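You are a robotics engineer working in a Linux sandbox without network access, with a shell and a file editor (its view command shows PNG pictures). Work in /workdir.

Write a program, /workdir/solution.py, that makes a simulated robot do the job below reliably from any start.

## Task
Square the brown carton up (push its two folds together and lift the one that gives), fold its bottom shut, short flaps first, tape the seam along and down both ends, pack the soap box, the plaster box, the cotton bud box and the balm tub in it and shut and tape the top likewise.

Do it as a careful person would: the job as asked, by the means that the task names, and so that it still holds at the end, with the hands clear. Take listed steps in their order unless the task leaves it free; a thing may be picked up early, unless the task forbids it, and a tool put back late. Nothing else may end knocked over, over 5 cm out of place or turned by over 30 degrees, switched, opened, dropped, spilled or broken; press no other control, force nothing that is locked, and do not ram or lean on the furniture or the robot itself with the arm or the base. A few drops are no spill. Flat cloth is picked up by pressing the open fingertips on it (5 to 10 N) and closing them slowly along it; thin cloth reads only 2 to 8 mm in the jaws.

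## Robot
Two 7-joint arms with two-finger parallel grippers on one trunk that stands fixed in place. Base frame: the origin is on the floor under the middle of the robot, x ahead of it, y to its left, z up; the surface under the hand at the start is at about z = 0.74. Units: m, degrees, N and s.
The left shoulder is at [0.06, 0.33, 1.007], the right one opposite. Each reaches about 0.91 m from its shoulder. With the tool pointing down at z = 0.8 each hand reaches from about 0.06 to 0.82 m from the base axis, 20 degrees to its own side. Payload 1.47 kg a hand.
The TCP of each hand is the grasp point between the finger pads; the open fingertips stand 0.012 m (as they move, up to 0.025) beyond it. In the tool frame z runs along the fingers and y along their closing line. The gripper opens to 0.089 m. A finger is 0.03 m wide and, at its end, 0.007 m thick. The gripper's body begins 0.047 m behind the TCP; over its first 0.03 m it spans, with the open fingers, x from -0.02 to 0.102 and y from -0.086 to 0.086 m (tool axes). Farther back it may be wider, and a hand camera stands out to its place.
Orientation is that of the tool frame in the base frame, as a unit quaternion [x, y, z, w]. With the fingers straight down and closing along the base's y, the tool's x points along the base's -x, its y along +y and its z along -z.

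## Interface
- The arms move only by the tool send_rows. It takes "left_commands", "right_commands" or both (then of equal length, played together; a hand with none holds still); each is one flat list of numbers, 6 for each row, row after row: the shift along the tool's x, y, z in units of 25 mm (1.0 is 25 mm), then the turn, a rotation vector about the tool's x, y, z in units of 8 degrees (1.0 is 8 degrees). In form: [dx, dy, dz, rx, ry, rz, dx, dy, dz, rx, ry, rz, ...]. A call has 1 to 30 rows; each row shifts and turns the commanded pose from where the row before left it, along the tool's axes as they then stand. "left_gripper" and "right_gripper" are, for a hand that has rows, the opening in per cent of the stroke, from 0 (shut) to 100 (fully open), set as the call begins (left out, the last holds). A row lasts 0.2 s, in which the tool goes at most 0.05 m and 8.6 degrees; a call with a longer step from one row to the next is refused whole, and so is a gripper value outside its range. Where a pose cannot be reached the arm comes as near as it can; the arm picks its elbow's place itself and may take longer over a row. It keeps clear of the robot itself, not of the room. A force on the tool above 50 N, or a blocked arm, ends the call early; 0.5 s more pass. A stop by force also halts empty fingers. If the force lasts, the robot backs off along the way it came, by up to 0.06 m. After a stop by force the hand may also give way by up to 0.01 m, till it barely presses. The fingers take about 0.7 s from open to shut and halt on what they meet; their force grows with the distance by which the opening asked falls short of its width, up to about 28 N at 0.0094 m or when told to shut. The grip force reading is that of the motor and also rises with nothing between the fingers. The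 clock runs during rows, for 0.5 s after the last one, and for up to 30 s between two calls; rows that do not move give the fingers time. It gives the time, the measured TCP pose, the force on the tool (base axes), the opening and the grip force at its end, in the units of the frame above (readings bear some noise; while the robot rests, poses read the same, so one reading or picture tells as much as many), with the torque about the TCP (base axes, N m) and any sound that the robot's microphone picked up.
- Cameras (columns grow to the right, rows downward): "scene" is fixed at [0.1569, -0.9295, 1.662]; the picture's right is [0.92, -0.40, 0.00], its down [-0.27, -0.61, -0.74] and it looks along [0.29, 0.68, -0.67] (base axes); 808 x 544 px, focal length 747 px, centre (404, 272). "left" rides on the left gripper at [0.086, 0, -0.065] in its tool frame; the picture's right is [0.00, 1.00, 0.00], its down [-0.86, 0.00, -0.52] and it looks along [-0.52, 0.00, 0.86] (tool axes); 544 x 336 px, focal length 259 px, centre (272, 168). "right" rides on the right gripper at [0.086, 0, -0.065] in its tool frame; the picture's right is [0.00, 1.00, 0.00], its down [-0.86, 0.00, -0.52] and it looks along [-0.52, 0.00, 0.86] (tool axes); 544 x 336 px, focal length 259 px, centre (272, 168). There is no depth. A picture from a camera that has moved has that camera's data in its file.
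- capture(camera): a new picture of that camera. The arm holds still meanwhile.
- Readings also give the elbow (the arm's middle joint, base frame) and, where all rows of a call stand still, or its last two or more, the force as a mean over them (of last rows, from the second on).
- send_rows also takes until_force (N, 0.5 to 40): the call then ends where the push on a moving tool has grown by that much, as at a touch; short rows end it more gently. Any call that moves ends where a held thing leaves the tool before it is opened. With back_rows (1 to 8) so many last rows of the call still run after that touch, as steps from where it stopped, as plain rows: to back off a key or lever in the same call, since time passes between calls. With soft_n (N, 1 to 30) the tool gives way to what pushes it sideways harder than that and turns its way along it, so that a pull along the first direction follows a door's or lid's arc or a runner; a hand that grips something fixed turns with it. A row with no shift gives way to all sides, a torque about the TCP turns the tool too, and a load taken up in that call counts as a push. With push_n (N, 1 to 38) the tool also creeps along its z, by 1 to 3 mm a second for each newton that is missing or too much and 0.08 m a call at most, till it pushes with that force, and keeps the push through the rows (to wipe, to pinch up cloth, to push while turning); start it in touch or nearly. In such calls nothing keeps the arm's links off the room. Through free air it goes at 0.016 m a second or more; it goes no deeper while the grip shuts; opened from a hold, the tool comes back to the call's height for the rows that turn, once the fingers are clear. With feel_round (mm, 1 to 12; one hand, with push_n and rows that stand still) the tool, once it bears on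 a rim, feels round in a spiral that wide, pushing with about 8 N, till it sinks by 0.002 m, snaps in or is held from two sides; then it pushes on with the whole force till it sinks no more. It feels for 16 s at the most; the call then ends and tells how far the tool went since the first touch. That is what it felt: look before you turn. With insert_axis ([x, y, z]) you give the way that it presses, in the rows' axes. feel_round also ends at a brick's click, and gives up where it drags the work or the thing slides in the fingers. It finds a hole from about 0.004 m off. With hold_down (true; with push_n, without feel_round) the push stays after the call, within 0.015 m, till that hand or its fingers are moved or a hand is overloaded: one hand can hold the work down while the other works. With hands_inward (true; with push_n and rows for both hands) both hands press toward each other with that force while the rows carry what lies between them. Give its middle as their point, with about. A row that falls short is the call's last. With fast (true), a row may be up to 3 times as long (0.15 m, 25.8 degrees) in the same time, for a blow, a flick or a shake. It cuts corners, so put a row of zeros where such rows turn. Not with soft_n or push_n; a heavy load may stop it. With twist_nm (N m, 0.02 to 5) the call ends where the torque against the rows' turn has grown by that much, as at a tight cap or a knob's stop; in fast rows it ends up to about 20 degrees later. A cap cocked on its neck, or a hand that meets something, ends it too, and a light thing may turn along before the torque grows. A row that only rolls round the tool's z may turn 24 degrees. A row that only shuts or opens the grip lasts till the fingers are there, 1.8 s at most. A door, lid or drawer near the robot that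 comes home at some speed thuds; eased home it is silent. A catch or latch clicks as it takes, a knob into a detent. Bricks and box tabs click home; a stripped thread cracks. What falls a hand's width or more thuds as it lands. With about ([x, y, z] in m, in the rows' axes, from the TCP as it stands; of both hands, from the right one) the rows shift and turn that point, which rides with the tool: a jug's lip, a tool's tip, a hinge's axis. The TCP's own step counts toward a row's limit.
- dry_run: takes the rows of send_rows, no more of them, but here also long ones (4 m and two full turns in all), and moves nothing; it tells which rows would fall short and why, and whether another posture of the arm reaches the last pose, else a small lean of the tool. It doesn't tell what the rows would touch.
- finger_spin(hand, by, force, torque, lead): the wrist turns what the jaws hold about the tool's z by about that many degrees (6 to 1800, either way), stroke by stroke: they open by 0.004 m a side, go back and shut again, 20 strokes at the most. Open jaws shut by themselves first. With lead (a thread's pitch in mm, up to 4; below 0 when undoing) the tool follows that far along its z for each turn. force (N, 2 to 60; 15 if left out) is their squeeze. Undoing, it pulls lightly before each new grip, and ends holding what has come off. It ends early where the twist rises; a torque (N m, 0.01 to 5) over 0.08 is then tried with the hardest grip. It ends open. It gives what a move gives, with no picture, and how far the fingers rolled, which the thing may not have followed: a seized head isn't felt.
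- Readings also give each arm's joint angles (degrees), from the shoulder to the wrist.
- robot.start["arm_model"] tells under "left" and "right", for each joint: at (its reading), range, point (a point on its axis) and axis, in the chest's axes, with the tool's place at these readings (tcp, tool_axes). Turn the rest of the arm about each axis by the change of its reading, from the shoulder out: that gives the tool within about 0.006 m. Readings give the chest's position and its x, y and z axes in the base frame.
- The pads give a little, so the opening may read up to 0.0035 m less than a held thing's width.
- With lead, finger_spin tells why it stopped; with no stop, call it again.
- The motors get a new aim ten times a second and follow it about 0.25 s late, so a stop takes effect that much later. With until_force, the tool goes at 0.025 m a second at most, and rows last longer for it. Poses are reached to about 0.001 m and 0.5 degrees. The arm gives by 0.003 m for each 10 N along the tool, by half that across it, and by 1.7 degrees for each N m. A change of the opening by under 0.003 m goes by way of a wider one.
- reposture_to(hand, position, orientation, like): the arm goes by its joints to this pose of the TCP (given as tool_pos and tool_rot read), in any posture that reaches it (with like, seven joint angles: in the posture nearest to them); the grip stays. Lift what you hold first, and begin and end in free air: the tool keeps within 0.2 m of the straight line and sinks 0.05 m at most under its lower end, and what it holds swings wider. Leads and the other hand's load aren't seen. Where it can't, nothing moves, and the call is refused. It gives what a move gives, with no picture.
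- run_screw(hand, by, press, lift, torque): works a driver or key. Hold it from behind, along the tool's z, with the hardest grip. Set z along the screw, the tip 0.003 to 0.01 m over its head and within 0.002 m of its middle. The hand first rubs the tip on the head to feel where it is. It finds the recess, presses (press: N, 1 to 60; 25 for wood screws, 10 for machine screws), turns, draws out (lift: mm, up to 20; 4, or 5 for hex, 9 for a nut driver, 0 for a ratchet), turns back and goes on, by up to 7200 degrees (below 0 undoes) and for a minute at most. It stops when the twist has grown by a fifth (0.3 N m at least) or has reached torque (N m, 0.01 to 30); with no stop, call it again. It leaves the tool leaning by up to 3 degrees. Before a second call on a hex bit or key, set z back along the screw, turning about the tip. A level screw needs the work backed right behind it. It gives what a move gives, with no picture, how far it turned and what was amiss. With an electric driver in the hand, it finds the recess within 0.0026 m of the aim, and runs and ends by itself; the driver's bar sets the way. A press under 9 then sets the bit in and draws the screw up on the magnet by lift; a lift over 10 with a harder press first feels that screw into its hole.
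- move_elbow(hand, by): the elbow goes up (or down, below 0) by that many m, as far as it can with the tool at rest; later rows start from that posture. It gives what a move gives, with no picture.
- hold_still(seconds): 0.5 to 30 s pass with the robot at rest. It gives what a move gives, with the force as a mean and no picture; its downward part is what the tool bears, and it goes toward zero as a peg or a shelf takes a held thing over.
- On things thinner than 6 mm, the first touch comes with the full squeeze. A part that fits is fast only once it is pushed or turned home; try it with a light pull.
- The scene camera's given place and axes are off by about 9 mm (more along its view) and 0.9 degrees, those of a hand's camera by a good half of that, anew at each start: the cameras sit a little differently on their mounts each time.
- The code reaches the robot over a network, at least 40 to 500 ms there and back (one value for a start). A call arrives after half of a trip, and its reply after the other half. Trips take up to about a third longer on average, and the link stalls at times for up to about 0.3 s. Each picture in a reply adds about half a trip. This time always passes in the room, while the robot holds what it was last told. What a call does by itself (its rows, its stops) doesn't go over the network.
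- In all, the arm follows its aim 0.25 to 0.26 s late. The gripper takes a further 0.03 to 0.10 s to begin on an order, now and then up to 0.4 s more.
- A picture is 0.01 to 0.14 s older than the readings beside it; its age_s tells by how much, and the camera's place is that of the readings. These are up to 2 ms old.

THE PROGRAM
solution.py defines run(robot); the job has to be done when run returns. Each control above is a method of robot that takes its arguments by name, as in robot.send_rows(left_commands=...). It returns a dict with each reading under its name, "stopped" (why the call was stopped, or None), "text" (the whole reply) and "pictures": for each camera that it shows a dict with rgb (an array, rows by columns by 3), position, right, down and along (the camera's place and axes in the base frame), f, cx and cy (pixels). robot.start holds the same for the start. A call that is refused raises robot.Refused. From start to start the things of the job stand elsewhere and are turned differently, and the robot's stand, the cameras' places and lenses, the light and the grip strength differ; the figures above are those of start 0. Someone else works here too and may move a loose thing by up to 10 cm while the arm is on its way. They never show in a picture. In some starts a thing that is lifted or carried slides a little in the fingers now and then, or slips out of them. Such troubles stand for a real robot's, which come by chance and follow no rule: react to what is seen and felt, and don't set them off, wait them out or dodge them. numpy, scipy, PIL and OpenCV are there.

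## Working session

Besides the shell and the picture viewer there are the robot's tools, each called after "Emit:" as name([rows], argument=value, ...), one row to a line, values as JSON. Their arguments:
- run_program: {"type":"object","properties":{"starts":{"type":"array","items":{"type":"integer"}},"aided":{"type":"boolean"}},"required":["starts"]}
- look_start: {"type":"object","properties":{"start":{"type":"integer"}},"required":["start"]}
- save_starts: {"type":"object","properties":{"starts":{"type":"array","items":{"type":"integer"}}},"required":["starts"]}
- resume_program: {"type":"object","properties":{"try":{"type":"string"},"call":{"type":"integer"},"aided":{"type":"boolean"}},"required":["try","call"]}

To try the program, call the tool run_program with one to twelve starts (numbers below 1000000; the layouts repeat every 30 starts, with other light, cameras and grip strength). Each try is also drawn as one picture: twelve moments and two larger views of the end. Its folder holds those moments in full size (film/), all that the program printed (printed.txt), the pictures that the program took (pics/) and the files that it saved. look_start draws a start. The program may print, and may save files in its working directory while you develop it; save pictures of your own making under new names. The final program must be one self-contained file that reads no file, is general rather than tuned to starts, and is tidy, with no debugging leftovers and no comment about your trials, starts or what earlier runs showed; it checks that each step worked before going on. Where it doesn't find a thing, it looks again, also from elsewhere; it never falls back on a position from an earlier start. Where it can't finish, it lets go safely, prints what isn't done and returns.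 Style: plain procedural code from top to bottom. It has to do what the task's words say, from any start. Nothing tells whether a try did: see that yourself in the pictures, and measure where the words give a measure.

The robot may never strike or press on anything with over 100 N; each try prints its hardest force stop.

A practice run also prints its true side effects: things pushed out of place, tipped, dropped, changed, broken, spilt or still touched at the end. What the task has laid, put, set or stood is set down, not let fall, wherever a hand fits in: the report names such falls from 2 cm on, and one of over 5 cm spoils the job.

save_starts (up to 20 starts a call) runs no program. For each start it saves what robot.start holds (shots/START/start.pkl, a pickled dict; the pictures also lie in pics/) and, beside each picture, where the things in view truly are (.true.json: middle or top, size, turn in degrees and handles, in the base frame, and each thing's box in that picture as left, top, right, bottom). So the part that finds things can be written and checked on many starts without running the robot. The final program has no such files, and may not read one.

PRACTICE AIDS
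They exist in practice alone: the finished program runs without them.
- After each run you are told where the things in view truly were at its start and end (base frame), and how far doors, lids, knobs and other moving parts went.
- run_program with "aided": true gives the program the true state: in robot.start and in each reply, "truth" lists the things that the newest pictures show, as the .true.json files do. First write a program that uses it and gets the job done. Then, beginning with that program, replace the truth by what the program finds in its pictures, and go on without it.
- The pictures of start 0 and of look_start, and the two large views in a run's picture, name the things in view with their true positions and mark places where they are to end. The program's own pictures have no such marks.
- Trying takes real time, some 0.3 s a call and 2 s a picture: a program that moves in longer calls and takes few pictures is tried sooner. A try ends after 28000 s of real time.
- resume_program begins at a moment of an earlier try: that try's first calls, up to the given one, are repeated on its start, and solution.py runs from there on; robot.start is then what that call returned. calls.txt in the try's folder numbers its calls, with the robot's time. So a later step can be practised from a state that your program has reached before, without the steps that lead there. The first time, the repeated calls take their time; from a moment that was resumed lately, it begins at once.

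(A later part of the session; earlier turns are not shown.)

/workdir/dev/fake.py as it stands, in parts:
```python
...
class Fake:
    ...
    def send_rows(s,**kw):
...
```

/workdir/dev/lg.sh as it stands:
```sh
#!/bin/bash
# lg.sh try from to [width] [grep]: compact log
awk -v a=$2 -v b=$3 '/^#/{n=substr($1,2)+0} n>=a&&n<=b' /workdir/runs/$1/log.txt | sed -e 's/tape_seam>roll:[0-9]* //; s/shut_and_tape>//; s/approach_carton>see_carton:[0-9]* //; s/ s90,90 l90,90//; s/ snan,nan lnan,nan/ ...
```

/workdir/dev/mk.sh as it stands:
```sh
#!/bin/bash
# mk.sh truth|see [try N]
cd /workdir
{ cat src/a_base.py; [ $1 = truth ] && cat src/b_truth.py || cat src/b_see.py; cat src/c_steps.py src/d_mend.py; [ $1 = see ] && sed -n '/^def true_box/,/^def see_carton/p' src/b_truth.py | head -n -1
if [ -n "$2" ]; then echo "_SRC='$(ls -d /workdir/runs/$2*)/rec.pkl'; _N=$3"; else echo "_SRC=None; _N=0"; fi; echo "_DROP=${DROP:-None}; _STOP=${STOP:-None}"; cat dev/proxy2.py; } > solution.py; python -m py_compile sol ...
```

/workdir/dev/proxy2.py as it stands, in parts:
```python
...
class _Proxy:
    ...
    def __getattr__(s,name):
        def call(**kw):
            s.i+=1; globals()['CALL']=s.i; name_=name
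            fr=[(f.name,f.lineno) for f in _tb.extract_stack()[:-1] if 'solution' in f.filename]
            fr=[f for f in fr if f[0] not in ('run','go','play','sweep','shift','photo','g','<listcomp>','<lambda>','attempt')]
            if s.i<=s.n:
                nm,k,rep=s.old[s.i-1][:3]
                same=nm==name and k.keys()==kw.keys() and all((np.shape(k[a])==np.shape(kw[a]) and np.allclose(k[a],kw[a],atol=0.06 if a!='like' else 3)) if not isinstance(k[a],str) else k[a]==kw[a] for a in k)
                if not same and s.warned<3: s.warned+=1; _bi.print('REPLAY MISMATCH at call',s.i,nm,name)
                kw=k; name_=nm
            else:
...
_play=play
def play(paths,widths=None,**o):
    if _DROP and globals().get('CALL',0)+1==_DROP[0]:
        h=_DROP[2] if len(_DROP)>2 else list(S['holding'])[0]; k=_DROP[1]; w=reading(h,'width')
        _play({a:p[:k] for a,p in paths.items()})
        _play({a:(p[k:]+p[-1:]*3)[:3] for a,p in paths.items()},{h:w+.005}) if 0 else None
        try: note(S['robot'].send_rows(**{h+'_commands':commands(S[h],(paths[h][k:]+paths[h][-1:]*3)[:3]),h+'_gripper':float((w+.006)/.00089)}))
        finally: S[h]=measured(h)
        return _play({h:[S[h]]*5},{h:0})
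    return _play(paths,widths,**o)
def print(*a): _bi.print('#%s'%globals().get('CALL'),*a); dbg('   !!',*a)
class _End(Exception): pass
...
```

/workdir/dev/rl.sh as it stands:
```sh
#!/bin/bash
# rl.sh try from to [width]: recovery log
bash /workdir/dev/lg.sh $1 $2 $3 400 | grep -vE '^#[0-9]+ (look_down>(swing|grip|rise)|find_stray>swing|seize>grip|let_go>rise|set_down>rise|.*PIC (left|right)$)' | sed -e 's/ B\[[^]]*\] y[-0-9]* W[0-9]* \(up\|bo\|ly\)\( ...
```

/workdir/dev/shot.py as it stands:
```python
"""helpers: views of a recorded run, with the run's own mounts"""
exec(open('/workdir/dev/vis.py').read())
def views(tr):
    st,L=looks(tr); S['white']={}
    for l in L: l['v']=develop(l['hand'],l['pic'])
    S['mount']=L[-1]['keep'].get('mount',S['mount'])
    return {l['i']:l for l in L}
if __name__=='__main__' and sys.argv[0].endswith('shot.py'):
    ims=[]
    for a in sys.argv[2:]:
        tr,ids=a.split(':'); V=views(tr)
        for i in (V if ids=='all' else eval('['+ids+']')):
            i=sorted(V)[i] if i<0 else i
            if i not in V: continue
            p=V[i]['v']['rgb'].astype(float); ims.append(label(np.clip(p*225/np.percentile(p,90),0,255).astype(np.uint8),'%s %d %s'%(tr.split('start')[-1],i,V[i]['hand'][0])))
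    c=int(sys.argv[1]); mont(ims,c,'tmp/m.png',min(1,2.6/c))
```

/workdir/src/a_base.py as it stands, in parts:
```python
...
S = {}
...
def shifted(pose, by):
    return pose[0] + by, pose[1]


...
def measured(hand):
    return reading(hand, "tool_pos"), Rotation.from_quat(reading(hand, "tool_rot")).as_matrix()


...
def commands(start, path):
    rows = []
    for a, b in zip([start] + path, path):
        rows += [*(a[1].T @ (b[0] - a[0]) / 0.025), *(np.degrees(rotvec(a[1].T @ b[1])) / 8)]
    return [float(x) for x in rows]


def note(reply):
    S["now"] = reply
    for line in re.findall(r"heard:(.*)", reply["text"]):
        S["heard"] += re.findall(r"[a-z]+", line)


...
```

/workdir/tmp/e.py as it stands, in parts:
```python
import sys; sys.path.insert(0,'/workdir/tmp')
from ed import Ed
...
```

```bash
cd /workdir; bash dev/rl.sh $(ls runs | tail -1) 113 200
```

```text
#113 bring_gun>advance:302 L[431,-163,942] F[0,-1,12] w61 R[592,-289,1005] F[0,0,-5] w22 tap[602,-198,932] y85 t90
#114 bring_gun>advance:302 L[431,-163,942] F[-2,1,12] w61 R[598,-206,1000] F[-1,0,-4] w31 tap[608,-124,902] y84 t90
#115 bring_gun>advance:302 L[431,-163,942] F[-1,0,12] w61 R[599,-206,1000] F[-1,1,-4] w24 tap[609,-108,915] y84 t90
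#116 bring_gun>advance:302 L[431,-163,942] F[-1,1,11] w61 R[591,-63,1040] F[1,0,-4] w22 tap[600,13,934] y84 t89
#117 bring_gun>advance:302 L[431,-163,942] F[-2,0,12] w61 R[517,6,1122] F[0,0,-4] w22 tap[524,55,1001] y83 t89
#118 bring_gun>advance:302 L[431,-163,942] F[1,-1,12] w61 R[457,34,1124] F[0,0,-4] w22 tap[462,61,996] y80 t90
#119 check_seat>see_held_gun:595 PIC right =see_he True roller -44,36,271 tau 100 grip -109,-17,-1 q43
#120 bring_gun>advance:302 L[431,-163,942] F[-1,0,12] w61 R[454,33,1137] F[0,0,-4] w22 tap[460,60,1009] y71 t89 b86 s-154 h-58 v-1 f0.5 a89
#121 L[431,-163,942] F[0,0,11] w61 R[454,4,1136] F[0,2,-4] w22 b86 s-127 h-59 v0 f0.8 a23
#122 L[431,-163,942] F[-1,1,12] w61 R[453,0,1136] F[0,2,-4] w22 b86 s-124 h-59 v0 f1.5 a16
#123 L[431,-163,942] F[0,0,11] w61 R[453,-4,1136] F[0,3,-4] w22 b86 s-122 h-59 v1 f2.3 a8
#124 L[431,-163,942] F[0,0,12] w61 R[452,-6,1136] F[0,3,-4] w22 b86 s-121 h-59 v1 f3.0 a-6
#125 L[431,-163,942] F[-1,1,12] w61 R[452,-8,1136] F[0,4,-4] w22 b86 s-121 h-60 v1 f3.8 a-6
#126 L[431,-163,942] F[-1,0,12] w61 R[451,-10,1137] F[1,5,-5] w23 b86 s-119 h-59 v0 f4.1 a-8
#127 L[431,-163,942] F[-1,-1,11] w61 R[451,-12,1136] F[0,5,-4] w23 b86 s-119 h-59 v0 f4.9 a1
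#128 L[431,-163,942] F[0,0,11] w61 R[451,-14,1136] F[0,5,-4] w23 b86 s-117 h-59 v-0 f5.0 a4
#129 L[431,-163,942] F[-1,-1,11] w61 R[450,-15,1149] F[0,5,-5] w23 <rip> b86 s-116 h-46 v0 f5.0 a-14
#130 L[431,-163,942] F[0,0,10] w61 R[451,-16,1162] F[0,5,-4] w23 <rip> b86 s-115 h-34 v1 f5.1 a1
#131 L[431,-164,942] F[0,-2,11] w61 R[450,-17,1174] F[1,6,-5] w23 <rip> b86 s-114 h-21 v0 f4.9 a-10
#132 L[431,-164,942] F[-1,0,11] w61 R[450,-20,1186] F[0,5,-4] w23 b86 s-112 h-9 v-0 f5.4 a-1
#133 L[431,-164,942] F[0,-1,11] w61 R[450,-20,1194] F[1,5,-2] w23 <rip> b86 s-111 h-2 v1 f5.1 a27
#134 L[431,-164,942] F[0,-1,11] w61 R[450,-21,1197] F[1,4,-2] w23 b86 s-109 h1 v1 f4.7 a30
#135 L[431,-164,942] F[-1,-1,11] w61 R[449,-23,1200] F[0,4,-2] w23 b86 s-107 h5 v-1 f4.5 a22
#136 L[431,-164,942] F[-1,-1,11] w61 R[449,-27,1204] F[0,1,3] w22 b86 s-94 h9 v-0 f6.7 a85
#137 L[431,-164,942] F[0,-1,11] w61 R[448,-38,1204] F[0,1,3] w22 <rip> b86 s-83 h9 v-1 f7.3 a84
#138 L[431,-164,942] F[-1,-2,11] w61 R[447,-48,1204] F[0,1,3] w22 b86 s-73 h9 v-1 f7.3 a83
#139 tape_seam:1060 L[431,-161,943] F[0,0,0] w60 tap[453,-20,1076] y73 t89 <rip> STOP row 5 (left hand): the held thing left the tool; the comman
#140 tape_seam:1060 R[446,-46,1204] F[0,0,6] w22
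#141 tape_seam:1060 L[431,-162,964] F[0,0,0] w60 R[446,-46,1204] F[0,1,5] w22
#142 tape_seam:1061 L[310,-152,963] F[1,0,0] w60 R[446,-46,1204] F[-1,0,5] w22 b86 s-72 h9 v-1 f9.1 a88
#143 R[441,-124,1200] F[1,0,3] w22 <rip> b74 s-53 h8 v-2 f7.0 a84
#144 R[437,-175,1192] F[0,1,3] w22 <rip> b67 s-35 h8 v1 f7.4 a85
#145 R[434,-223,1181] F[0,1,2] w22 <rip> b61 s-16 h7 v-0 f6.2 a83
#146 R[430,-273,1165] F[-1,0,2] w22 <rip> b54 s4 h6 v-0 f6.3 a86
#147 R[426,-322,1145] F[0,0,3] w22 <rip> b47 s23 h6 v0 f6.9 a91
#148 R[422,-366,1123] F[1,1,2] w22 <rip> b40 s43 h6 v-1 f6.2 a83
#149 R[420,-409,1097] F[0,-1,2] w22 <rip> b33 s62 h5 v1 f6.5 a97
#150 R[415,-448,1067] F[-1,0,2] w22 <rip> b26 s81 h5 v-1 f6.7 a86
#151 R[414,-470,1064] F[0,-1,3] w22 <rip> b25 s101 h5 v-1 f7.0 a95
#152 tape_seam:1069 L[324,-56,964] F[0,0,0] w60 R[414,-470,1064] F[1,-1,3] w22 tap[428,-344,1030] y84 t90
#153 tape_seam:1070 L[445,-67,962] F[0,0,0] w60 R[414,-470,1064] F[-1,0,4] w22
#154 tape_seam:1071 L[445,-68,942] F[-2,4,14] w61 b25 s101 h4 v1 f6.3 a84
#155 L[445,-68,942] F[-1,3,15] w61 R[413,-473,1066] F[0,1,0] w22 b25 s105 h4 v-1 f5.1 a79
#156 L[445,-68,942] F[-1,1,15] w61 R[413,-476,1065] F[1,1,0] w22 b25 s109 h4 v-1 f5.1 a73
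#157 L[446,-68,942] F[-1,3,15] w61 R[414,-481,1065] F[-1,-1,2] w22 b25 s113 h4 v-0 f6.8 a101
#158 L[446,-68,942] F[0,2,14] w61 R[414,-486,1066] F[0,-2,-2] w22 b25 s122 h-2 v1 f2.8 a163
#159 L[446,-68,942] F[-1,3,15] w61 R[410,-521,978] F[1,0,-4] w22 <rip> b8 s124 h-12 v2 f0.4 a13
#160 L[446,-68,942] F[0,3,15] w61 R[409,-520,978] F[1,-3,-4] w22 b8 s123 h-14 v2 f2.8 a185
#161 L[446,-68,942] F[0,4,14] w61 R[409,-519,979] F[0,-4,-4] w22 b8 s123 h-15 v1 f4.5 a181
#162 L[446,-68,942] F[-1,3,15] w61 R[408,-519,978] F[0,-6,-4] w22 b8 s123 h-16 v0 f5.8 a175
#163 L[446,-68,942] F[-1,3,15] w61 R[408,-519,980] F[0,-5,-4] w22 b8 s123 h-15 v-0 f5.2 a180
#164 L[446,-68,942] F[0,2,14] w61 R[408,-519,968] F[-1,-6,-4] w22 <rip> b8 s123 h-25 v-1 f6.0 a174
#165 L[446,-68,942] F[0,4,14] w61 R[409,-519,958] F[-1,-6,-4] w22 b8 s123 h-35 v-0 f5.9 a174
#166 L[446,-68,942] F[0,4,15] w61 R[408,-520,943] F[-1,-5,-3] w22 <rip> b8 s123 h-50 v-1 f5.6 a174
#167 L[446,-68,942] F[0,3,14] w61 R[412,-484,1020] F[0,-2,-4] w23 b25 s121 h-48 v-0 f2.5 a184
#168 L[446,-68,942] F[0,3,14] w61 R[416,-434,1079] F[-1,-3,-4] w23 b40 s119 h-46 v-1 f3.0 a182
#169 L[446,-68,942] F[0,3,15] w61 R[419,-412,1096] F[0,-4,-6] w24 <snap> b45 s116 h-44 v0 f3.0 a210
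#170 L[446,-68,942] F[-1,4,14] w61 R[418,-417,1091] F[0,-2,-4] w23 b45 s118 h-47 v-0 f2.0 a197
#171 tape_seam:1092 L[446,-68,942] F[-1,3,16] w61 R[416,-446,1091] F[0,0,-5] w23 tap[429,-345,1008] y83 t89
#172 tape_seam:1093 L[446,-68,942] F[0,3,14] w61 R[415,-460,1132] F[0,-1,-4] w22 tap[426,-371,1035] y83 t89
#173 tape_seam:1094 L[442,-67,948] F[0,0,0] w60 R[415,-460,1132] F[0,0,-4] w22 STOP row 5 (left hand): the held thing left the tool; the comman
#174 tape_seam:1094 R[414,-460,1133] F[0,-1,-4] w22
#175 tape_seam:1094 L[444,-67,963] F[0,0,0] w60 R[415,-460,1133] F[0,-1,-4] w22
#176 tape_seam:1097 L[444,-67,1013] F[0,0,0] w60 R[414,-460,1133] F[0,0,-4] w22
#177 tape_seam:1098 L[458,7,1021] F[-1,0,0] w60 R[415,-460,1133] F[1,0,-4] w22
#178 return_gun:962 R[677,-459,1058] F[0,0,-4] w22 tap[745,-448,946] y-5 t59
#179 return_gun>see_held_gun:595 PIC right =see_he True roller -43,35,273 tau 100 grip -111,-17,1 q48
#180 return_gun:964 R[676,-460,1024] F[0,0,-4] w22 tap[744,-449,912] y-6 t60
#181 return_gun:965 R[677,-460,995] F[0,1,-4] w22 tap[745,-449,883] y-6 t60
#182 return_gun:966 R[537,-448,808] F[-1,0,-1] w22 tap[655,-441,780] y-5 t5
#183 return_gun:967 R[536,-448,792] F[-1,0,-1] w22 tap[654,-441,771] y-5 t2
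#184 release>grip:260 R[536,-449,790] F[1,-1,0] w56
#185 return_gun:969 R[536,-450,860] F[0,0,0] w56
#186 return_gun:970 PIC right =gun_in [657,-441,771] y-5 up0,0,10 q186
#187 return_gun>rise:291 R[535,-449,1001] F[0,0,0] w56
#188 approach_carton>swing:276 L[444,48,999] F[0,0,0] w60 q31,1,-7,114,29,70,-54
#189 approach_carton>swing:276 L[466,94,1000] F[0,0,-1] w60 q24,-5,-15,129,58,66,-115
#190 approach_carton>swing:276 R[464,-407,1000] F[1,-1,0] w56 q12,-3,-35,116,21,82,-68
#191 approach_carton>swing:276 R[428,-358,1000] F[0,0,0] w56 q-6,-7,-25,128,42,87,-129
#192 approach_carton:636 L[465,94,970] F[0,-1,0] w60 R[428,-358,972] F[1,0,0] w56
#194 PIC right =carton B[441,-133,866] y-4 W88 bo f90,90,90,90 q163 =taped True q[43, 40, 35, 7, 11, 13, 12] =taped True q[20, 19, 18, 8, 20, 32, 37]
#195 approach_carton>rise:291 L[464,95,1000] F[1,0,0] w60 R[427,-357,1000] F[0,0,0] w56
#196 approach_carton>swing:276 L[455,93,1000] F[0,0,-1] w60 q18,-7,-7,131,59,64,-114
#197 approach_carton>swing:276 R[427,-359,1001] F[1,0,1] w56 q-6,-7,-25,128,42,88,-130
#198 carry_carton>approach_carton:636 L[454,93,971] F[0,1,0] w52 R[427,-358,971] F[0,0,0] w52
#200 PIC right =carton f90,90,90,90 q168
```

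```bash
cd /workdir; sed -i "s/(paths\[h\]\[k:\]+paths\[h\]\[-1:\]\*3)\[:3\]),h+'_gripper':float((w+.006)/(paths[h][k:]+paths[h][-1:]*5)[:5]),h+'_gripper':float((w+(.016 if w<.03 else .008))/" dev/proxy2.py; grep -n "_gripper':float" dev/proxy2.py | cut -c1-200; DROP="(113,6)" STOP="'fetch_gun'" bash dev/mk.sh see 058_start127 112
```

```text
95:        try: note(S['robot'].send_rows(**{h+'_commands':commands(S[h],(paths[h][k:]+paths[h][-1:]*5)[:5]),h+'_gripper':float((w+(.016 if w<.03 else .008))/.00089)}))
```

Emit:
resume_program(try="058_start127", call=112, aided=true)

```text
start 127: the program ran to its end; ended at 976 s after 375 calls; force stops 0; side effects: none; picture: runs/061_start127/film.png
truly, at the start (base frame, m): brown carton middle [0.521, -0.055, 0.742], turned -90.0 degrees; soap box middle [0.474, 0.255, 0.761], turned -90.0 degrees; brown carton inside top [0.476, -0.055, 0.818], turned -90.0 degrees; plaster box middle [0.474, 0.165, 0.759], turned -90.0 degrees; cotton bud box middle [0.596, 0.255, 0.763], turned -90.0 degrees; balm tub middle [0.596, 0.165, 0.762], turned -90.0 degrees; brown carton back bottom flap middle [0.432, -0.205, 0.751], turned to 0.0 degrees (shut 90.0, open 0.0); brown carton back wall middle [0.521, -0.205, 0.751], turned to 178.0 degrees (shut 90.0, open 0.0); brown carton front bottom flap middle [0.432, -0.055, 0.742], turned to 0.0 degrees (shut 90.0, open 0.0); brown carton left bottom flap middle [0.436, -0.02, 0.748], turned to 0.0 degrees (shut 90.0, open 0.0); goods board middle [0.536, 0.21, 0.744], turned -90.0 degrees; brown carton left wall middle [0.521, -0.02, 0.748], turned to 2.0 degrees (shut 90.0, open 0.0); brown carton back top flap middle [0.61, -0.205, 0.751], turned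 to 0.0 degrees (shut 90.0, open 0.0); brown carton front top flap middle [0.61, -0.055, 0.742], turned to 0.0 degrees (shut 90.0, open 0.0); brown carton left top flap middle [0.606, -0.02, 0.748], turned to 0.0 degrees (shut 90.0, open 0.0); red tape gun middle [0.657, -0.441, 0.769], turned -4.0 degrees
truly, at the end (base frame, m): brown carton middle [0.51, -0.088, 0.792], turned -91.0 degrees; brown carton right top flap middle [0.432, -0.161, 0.839], turned to 90.0 degrees (shut 90.0, open 0.0); brown carton left top flap middle [0.434, -0.014, 0.839], turned to 90.0 degrees (shut 90.0, open 0.0); brown carton right wall middle [0.432, -0.2, 0.792], turned to 89.7 degrees (shut 90.0, open 0.0); brown carton left wall middle [0.434, 0.024, 0.792], turned to 89.7 degrees (shut 90.0, open 0.0); goods board middle [0.536, 0.21, 0.744], turned -90.0 degrees; brown carton back top flap middle [0.394, -0.088, 0.843], turned to 90.3 degrees (shut 90.0, open 0.0); brown carton front top flap middle [0.472, -0.088, 0.843], turned to 90.3 degrees (shut 90.0, open 0.0); brown carton back wall middle [0.356, -0.087, 0.792], turned to 90.3 degrees (shut 90.0, open 0.0); red tape gun middle [0.649, -0.438, 0.769], turned -4.0 degrees
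truly, parts that move: brown carton back bottom flap turns from 90 (shut) to 0 (open) degrees: 0 at the start, 0 to 90.3 on the way, 90 at the end; brown carton back wall turns from 90 (shut) to 0 (open) degrees: 178 at the start, 90.3 to 178 on the way, 90.3 at the end; brown carton front bottom flap turns from 90 (shut) to 0 (open) degrees: 0 at the start, 0 to 90.3 on the way, 90 at the end; brown carton left bottom flap turns from 90 (shut) to 0 (open) degrees: 0 at the start, 0 to 90 on the way, 89.7 at the end; brown carton left wall turns from 90 (shut) to 0 (open) degrees: 2 at the start, 2 to 89.7 on the way, 89.7 at the end; brown carton back top flap turns from 90 (shut) to 0 (open) degrees: 0 at the start, -4.1 to 90.3 on the way, 90.3 at the end; brown carton front top flap turns from 90 (shut) to 0 (open) degrees: 0 at the start, -1.6 to 90.3 on the way, 90.3 at the end; brown carton left top flap turns from 90 (shut) to 0 (open) degrees: 0 at the start, 0 to 137 on the way, 90 at the end
calls 487
```

```bash
cd /workdir; bash dev/rl.sh $(ls runs | tail -1) 113 200 | head -50
```

```text
#113 bring_gun>advance:302 L[431,-163,942] F[0,-1,12] w61 R[592,-289,1004] F[0,0,-5] w22 tap[601,-198,931] y85 t90
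#114 bring_gun>advance:302 L[431,-163,942] F[-1,1,12] w61 R[599,-207,1000] F[0,0,0] w38 tap[610,-138,901] y83 t90
#115 bring_gun>advance:302 L[431,-163,942] F[0,0,12] w61 R[598,-206,1000] F[0,0,-4] w22 tap[612,-107,921] y84 t89
#116 bring_gun>advance:302 L[431,-163,942] F[-1,0,12] w61 R[591,-62,1039] F[0,0,-4] w22 tap[602,12,935] y83 t89
#117 bring_gun>advance:302 L[431,-163,942] F[-1,1,11] w61 R[517,10,1120] F[-1,0,-4] w22 tap[526,56,1002] y81 t89
#118 bring_gun>advance:302 L[431,-163,942] F[-1,0,12] w61 R[457,36,1123] F[0,0,-3] w22 tap[465,61,998] y69 t89
#119 check_seat>see_held_gun:595 PIC right =see_he True roller -39,35,269 tau 100 grip -106,-17,-3 q47
#120 bring_gun>advance:302 L[431,-163,942] F[-2,1,12] w61 R[452,35,1132] F[1,0,-3] w22 tap[460,60,1007] y69 t89 b86 s-151 h-60 v-2 f0.7 a86
#121 L[431,-163,942] F[-1,0,12] w61 R[451,6,1132] F[1,2,-4] w22 b86 s-126 h-60 v-0 f1.6 a3
#122 L[431,-163,942] F[-1,1,11] w61 R[451,4,1132] F[1,2,-4] w22 b86 s-125 h-60 v-0 f1.7 a-0
#123 L[431,-163,942] F[-1,0,11] w61 R[451,0,1131] F[0,4,-4] w22 b86 s-123 h-61 v0 f2.4 a-4
#124 L[431,-163,942] F[0,0,12] w61 R[451,-2,1131] F[0,3,-4] w22 b86 s-122 h-61 v-0 f2.9 a2
#125 L[431,-163,942] F[0,1,11] w61 R[451,-4,1132] F[0,4,-4] w22 b86 s-121 h-61 v0 f3.7 a-4
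#126 L[431,-163,942] F[-1,-1,12] w61 R[451,-6,1131] F[0,5,-4] w22 b86 s-121 h-61 v0 f4.0 a3
#127 L[431,-163,942] F[-1,-1,10] w61 R[451,-8,1131] F[0,5,-4] w22 b86 s-120 h-61 v0 f4.9 a6
#128 L[431,-163,942] F[0,0,12] w61 R[450,-9,1131] F[0,5,-4] w22 b86 s-119 h-61 v0 f4.9 a-0
#129 L[431,-164,942] F[0,-1,11] w61 R[450,-10,1145] F[0,5,-5] w22 <rip> b86 s-119 h-47 v0 f5.1 a-11
#130 L[431,-164,942] F[-2,-1,11] w61 R[450,-11,1157] F[0,5,-5] w22 <rip> b86 s-118 h-35 v0 f5.2 a-7
#131 L[431,-164,942] F[-1,-1,12] w61 R[450,-12,1170] F[1,5,-4] w22 <rip> b86 s-117 h-23 v-0 f5.5 a-2
#132 L[431,-164,942] F[-1,-2,11] w61 R[450,-13,1183] F[0,6,-4] w22 b86 s-116 h-10 v0 f5.1 a-4
#133 L[431,-164,942] F[0,-2,10] w61 R[450,-14,1190] F[1,5,-2] w22 <rip> b86 s-114 h-2 v1 f5.0 a20
#134 L[431,-164,942] F[-1,-1,10] w61 R[449,-16,1195] F[0,6,-2] w22 b86 s-111 h2 v-1 f4.8 a19
#135 L[431,-164,942] F[-1,-2,10] w61 R[449,-21,1201] F[0,2,3] w22 b86 s-97 h9 v0 f6.8 a83
#136 L[431,-164,942] F[0,-1,11] w61 R[448,-31,1201] F[0,1,5] w22 <rip> b86 s-88 h9 v-1 f8.8 a83
#137 L[431,-164,942] F[-1,-1,11] w61 R[447,-40,1201] F[0,1,3] w22 b86 s-77 h9 v-0 f7.0 a84
#138 tape_seam:1060 L[431,-161,943] F[0,-1,0] w60 tap[455,-13,1076] y74 t89 STOP row 5 (left hand): the held thing left the tool; the comman
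#139 tape_seam:1060 R[446,-40,1201] F[0,2,3] w22
#140 tape_seam:1060 L[430,-164,964] F[0,-1,0] w60 R[446,-40,1201] F[0,1,3] w22
#141 tape_seam:1061 L[312,-152,965] F[0,-1,0] w60 R[446,-40,1201] F[0,1,3] w22 b86 s-77 h9 v-2 f6.9 a86
#142 R[442,-109,1198] F[1,0,2] w22 <rip> b76 s-57 h8 v1 f5.7 a83
#143 R[437,-164,1190] F[0,1,2] w22 <rip> b69 s-38 h7 v-1 f6.4 a82
#144 R[433,-213,1180] F[1,0,3] w22 <rip> b62 s-20 h7 v-0 f7.5 a86
#145 R[430,-260,1166] F[0,1,2] w22 <rip> b56 s-1 h7 v-0 f5.9 a84
#146 R[426,-308,1147] F[0,0,2] w22 <rip, rip> b49 s18 h6 v1 f6.5 a86
#147 R[421,-352,1126] F[0,0,2] w22 <rip> b42 s37 h6 v-0 f6.6 a84
#148 R[418,-392,1103] F[0,1,2] w22 <rip> b35 s55 h6 v-2 f6.1 a85
#149 R[416,-431,1077] F[-1,1,3] w22 <rip> b29 s74 h5 v1 f6.4 a88
#150 R[412,-461,1061] F[1,-1,2] w22 <rip> b25 s94 h5 v-1 f6.8 a91
#151 tape_seam:1069 L[325,-57,964] F[0,1,0] w60 R[412,-461,1061] F[-1,-1,3] w22 tap[428,-337,1030] y84 t90
#152 tape_seam:1070 L[442,-66,964] F[1,0,0] w60
#153 tape_seam:1071 L[446,-68,942] F[-2,4,14] w61 R[412,-461,1061] F[0,0,3] w22 b25 s94 h5 v1 f6.4 a88
#154 L[446,-68,942] F[-1,3,14] w61 R[411,-463,1063] F[0,0,1] w22 b25 s98 h5 v-1 f5.5 a93
#155 L[446,-68,942] F[-1,3,13] w61 R[411,-467,1063] F[-1,0,2] w22 b25 s102 h5 v-0 f5.6 a93
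#156 L[446,-68,942] F[-3,2,13] w61 R[411,-472,1063] F[0,0,3] w22 b25 s106 h5 v0 f5.7 a92
#157 L[446,-68,942] F[0,3,12] w61 R[410,-476,1063] F[0,1,1] w22 b25 s111 h5 v-1 f5.1 a81
#158 L[446,-68,942] F[-1,3,14] w61 R[411,-483,1062] F[-1,-5,1] w22 b25 s122 h-2 v1 f6.9 a132
#159 L[446,-68,942] F[-1,3,14] w61 R[410,-488,1058] F[0,0,-4] w22 b25 s126 h-5 v-1 f0.1 a14
#160 L[446,-68,942] F[0,2,14] w61 R[407,-522,971] F[1,0,-4] w22 b8 s128 h-18 v-1 f0.3 a135
#161 L[446,-68,942] F[0,2,14] w61 R[408,-519,973] F[0,1,-4] w22 b8 s125 h-16 v-0 f0.8 a-7
#162 L[446,-68,942] F[-1,2,13] w61 R[408,-517,975] F[0,-3,-4] w22 <rip> b8 s123 h-15 v-1 f3.2 a171
```

```bash
cd /workdir; python - <<'E'
import sys; sys.path.insert(0,'/workdir/tmp')
s=open('dev/proxy2.py').read()
a=s.index("        _play({a:(p[k:]+p[-1:]*3)"); b=s.index("        return _play({h:[S[h]]*5}")
s=s[:a]+'''        p=(paths[h][k:]+paths[h][-1:]*8)[:2]; p+=[shifted(p[-1],Z*.02*min(i,3)) for i in range(1,8)]
        try: note(S['robot'].send_rows(**{h+'_commands':commands(S[h],p),h+'_gripper':float(min(100,(w+(.05 if w<.03 else .012))/.00089))}))
        finally: S[h]=measured(h)
'''+s[b:]
s=s.replace("            s.i+=1; globals","            if _STOP and s.i>_N+170: raise _End()\n            s.i+=1; globals")
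open('dev/proxy2.py','w').write(s)
E
DROP="(113,6)" STOP="'fetch_gun'" bash dev/mk.sh see 058_start127 112
```

```text
(no output)
```

Emit:
resume_program(try="058_start127", call=112, aided=true)

```text
start 127: the program ran to its end; ended at 479 s after 97 calls; force stops 0; side effects: none; picture: runs/062_start127/film.png
truly, at the start (base frame, m): brown carton middle [0.521, -0.055, 0.742], turned -90.0 degrees; soap box middle [0.474, 0.255, 0.761], turned -90.0 degrees; brown carton inside top [0.476, -0.055, 0.818], turned -90.0 degrees; plaster box middle [0.474, 0.165, 0.759], turned -90.0 degrees; cotton bud box middle [0.596, 0.255, 0.763], turned -90.0 degrees; balm tub middle [0.596, 0.165, 0.762], turned -90.0 degrees; brown carton back bottom flap middle [0.432, -0.205, 0.751], turned to 0.0 degrees (shut 90.0, open 0.0); brown carton back wall middle [0.521, -0.205, 0.751], turned to 178.0 degrees (shut 90.0, open 0.0); brown carton front bottom flap middle [0.432, -0.055, 0.742], turned to 0.0 degrees (shut 90.0, open 0.0); brown carton left bottom flap middle [0.436, -0.02, 0.748], turned to 0.0 degrees (shut 90.0, open 0.0); goods board middle [0.536, 0.21, 0.744], turned -90.0 degrees; brown carton left wall middle [0.521, -0.02, 0.748], turned to 2.0 degrees (shut 90.0, open 0.0); brown carton back top flap middle [0.61, -0.205, 0.751], turned to 0.0 degrees (shut 90.0, open 0.0); brown carton front top flap middle [0.61, -0.055, 0.742], turned to 0.0 degrees (shut 90.0, open 0.0); brown carton left top flap middle [0.606, -0.02, 0.748], turned to 0.0 degrees (shut 90.0, open 0.0); red tape gun middle [0.657, -0.441, 0.769], turned -4.0 degrees
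truly, at the end (base frame, m): brown carton middle [0.366, -0.125, 0.866], turned -92.0 degrees; soap box middle [0.474, 0.255, 0.761], turned -90.0 degrees; brown carton inside top [0.442, -0.128, 0.911], turned -92.0 degrees; plaster box middle [0.474, 0.165, 0.759], turned -90.0 degrees; cotton bud box middle [0.596, 0.255, 0.763], turned -90.0 degrees; balm tub middle [0.596, 0.165, 0.762], turned -90.0 degrees; brown carton left bottom flap middle [0.444, -0.056, 0.914], turned to 88.6 degrees (shut 90.0, open 0.0); brown carton back bottom flap middle [0.488, -0.134, 0.94], turned to 53.2 degrees (shut 90.0, open 0.0); brown carton front bottom flap middle [0.396, -0.126, 0.94], turned to 53.2 degrees (shut 90.0, open 0.0); brown carton left wall middle [0.446, -0.018, 0.866], turned to 88.0 degrees (shut 90.0, open 0.0); brown carton right bottom flap middle [0.441, -0.204, 0.914], turned to 88.6 degrees (shut 90.0, open 0.0); brown carton back wall middle [0.519, -0.135, 0.866], turned to 92.0 degrees (shut 90.0, open 0.0); brown carton right wall middle [0.438, -0.242, 0.866], turned to 88.0 degrees (shut 90.0, open 0.0); brown carton left top flap middle [0.446, -0.018, 0.782], turned to -0.0 degrees (shut 90.0, open 0.0); brown carton back top flap middle [0.518, -0.135, 0.778], turned to 1.3 degrees (shut 90.0, open 0.0); brown carton front top flap middle [0.366, -0.125, 0.778], turned to 0.4 degrees (shut 90.0, open 0.0)
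truly, parts that move: brown carton back bottom flap turns from 90 (shut) to 0 (open) degrees: 0 at the start, 0 to 90.3 on the way, 53.2 at the end; brown carton back wall turns from 90 (shut) to 0 (open) degrees: 178 at the start, 92 to 178 on the way, 92 at the end; brown carton front bottom flap turns from 90 (shut) to 0 (open) degrees: 0 at the start, 0 to 90.3 on the way, 53.2 at the end; brown carton left bottom flap turns from 90 (shut) to 0 (open) degrees: 0 at the start, 0 to 90 on the way, 88.6 at the end; brown carton left wall turns from 90 (shut) to 0 (open) degrees: 2 at the start, 2 to 88 on the way, 88 at the end; brown carton back top flap turns from 90 (shut) to 0 (open) degrees: 0 at the start, 0 to 1.3 on the way, 1.3 at the end; brown carton front top flap turns from 90 (shut) to 0 (open) degrees: 0 at the start, -0.7 to 0.4 on the way, 0.4 at the end; brown carton left top flap turns from 90 (shut) to 0 (open) degrees: 0 at the start, 0 to 0 on the way, -0 at the end
#115 Trouble: a thing slipped out of the right hand
#133 Trouble: the tape gun cannot be brought back
#146 Trouble: the tape gun cannot be brought back
#159 Trouble: the tape gun cannot be brought back
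#178 Trouble: the tape gun cannot be brought back
#191 Trouble: the tape gun cannot be brought back
#209 Trouble: the tape gun cannot be brought back
#209 Not done: shut and tape the bottom, lay it on its side, stand it upright, pack the soap box, pack the plaster box, pack the cotton bud box, pack the balm tub, fold the top's short flaps, shut and tape the top
calls 209
```

```bash
cd /workdir; bash dev/rl.sh $(ls runs | tail -1) 113 200 | head -44
```

```text
#113 bring_gun>advance:302 L[431,-163,942] F[0,-1,12] w61 R[591,-290,1004] F[0,0,-5] w22 tap[601,-198,931] y85 t90
#114 bring_gun>advance:302 L[430,-163,942] F[-2,1,11] w61 R[596,-234,1062] F[0,0,0] w72 tap[563,-126,769] y-87 t0
#115 bring_gun>advance:302 L[430,-163,942] F[-2,0,12] w61 R[596,-234,1062] F[0,0,1] w0 !! Trouble: a thing slipped out of the right hand
#116 let_go:1237 L[431,-163,942] F[-1,0,12] w61 R[578,-455,1012] F[-1,0,0] w0
#117 let_go:1237 L[431,-163,942] F[-1,0,12] w61 R[712,-463,1033] F[0,0,0] w0
#118 let_go:1237 L[430,-161,968] F[-2,1,3] w60 STOP row 5 (left hand): the held thing left the tool; the comman
#119 let_go:1237 L[430,-161,968] F[0,-1,3] w60 R[712,-462,1034] F[0,0,0] w0
#120 let_go:1237 L[430,-162,1000] F[0,1,0] w60
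#127 find_carton>look_down:648 PIC right =carton f87,85,50,50 q202
#133 find_stray:1277 PIC right =gun_in [564,-127,773] y-87 up0,0,10 q181 !! Trouble: the tape gun cannot be brought back
#140 find_carton>look_down:648 PIC right =carton f87,85,50,50 q204
#146 find_stray:1277 PIC right =gun_in [564,-126,769] y-87 up0,0,10 q149 !! Trouble: the tape gun cannot be brought back
#153 find_carton>look_down:648 PIC right =carton f87,85,49,50 q201
#159 find_stray:1277 PIC right =gun_in [566,-125,766] y-87 up0,0,10 q99 !! Trouble: the tape gun cannot be brought back
#166 find_carton>look_down:648 PIC right =carton f87,85,49,49 q203
#173 find_stray:1277 PIC right =gun_in None q2
#178 find_stray:1277 PIC right =gun_in [563,-127,770] y-87 up0,0,10 q124 !! Trouble: the tape gun cannot be brought back
#185 find_carton>look_down:648 PIC right =carton f87,85,49,49 q170
#191 find_stray:1277 PIC right =gun_in [564,-127,770] y-87 up0,0,10 q86 !! Trouble: the tape gun cannot be brought back
#198 find_carton>look_down:648 PIC right =carton f87,85,49,49 q203
```

```bash
cd /workdir; python dev/shot.py 2 062_start127:131,133; python - <<'E'
import cv2,glob
f=sorted(glob.glob('/workdir/runs/062_start127/film/*')); print(f)
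a=cv2.imread('/workdir/tmp/m.png'); b=cv2.imread(f[-1]); b=cv2.resize(b,(a.shape[1],int(b.shape[0]*a.shape[1]/b.shape[1])))
import numpy as np
cv2.imwrite('/workdir/tmp/m.png',np.vstack([a,b]))
E
```

```text
['/workdir/runs/062_start127/film/00_256s.png', '/workdir/runs/062_start127/film/01_283s.png', '/workdir/runs/062_start127/film/02_298s.png', '/workdir/runs/062_start127/film/03_315s.png', '/workdir/runs/062_start127/film/04_333s.png', '/workdir/runs/062_start127/film/05_356s.png', '/workdir/runs/062_start127/film/06_380s.png', '/workdir/runs/062_start127/film/07_403s.png', '/workdir/runs/062_start127/film/08_425s.png', '/workdir/runs/062_start127/film/09_449s.png', '/workdir/runs/062_start127/film/10_475s.png', '/workdir/runs/062_start127/film/11_479s.png']
```

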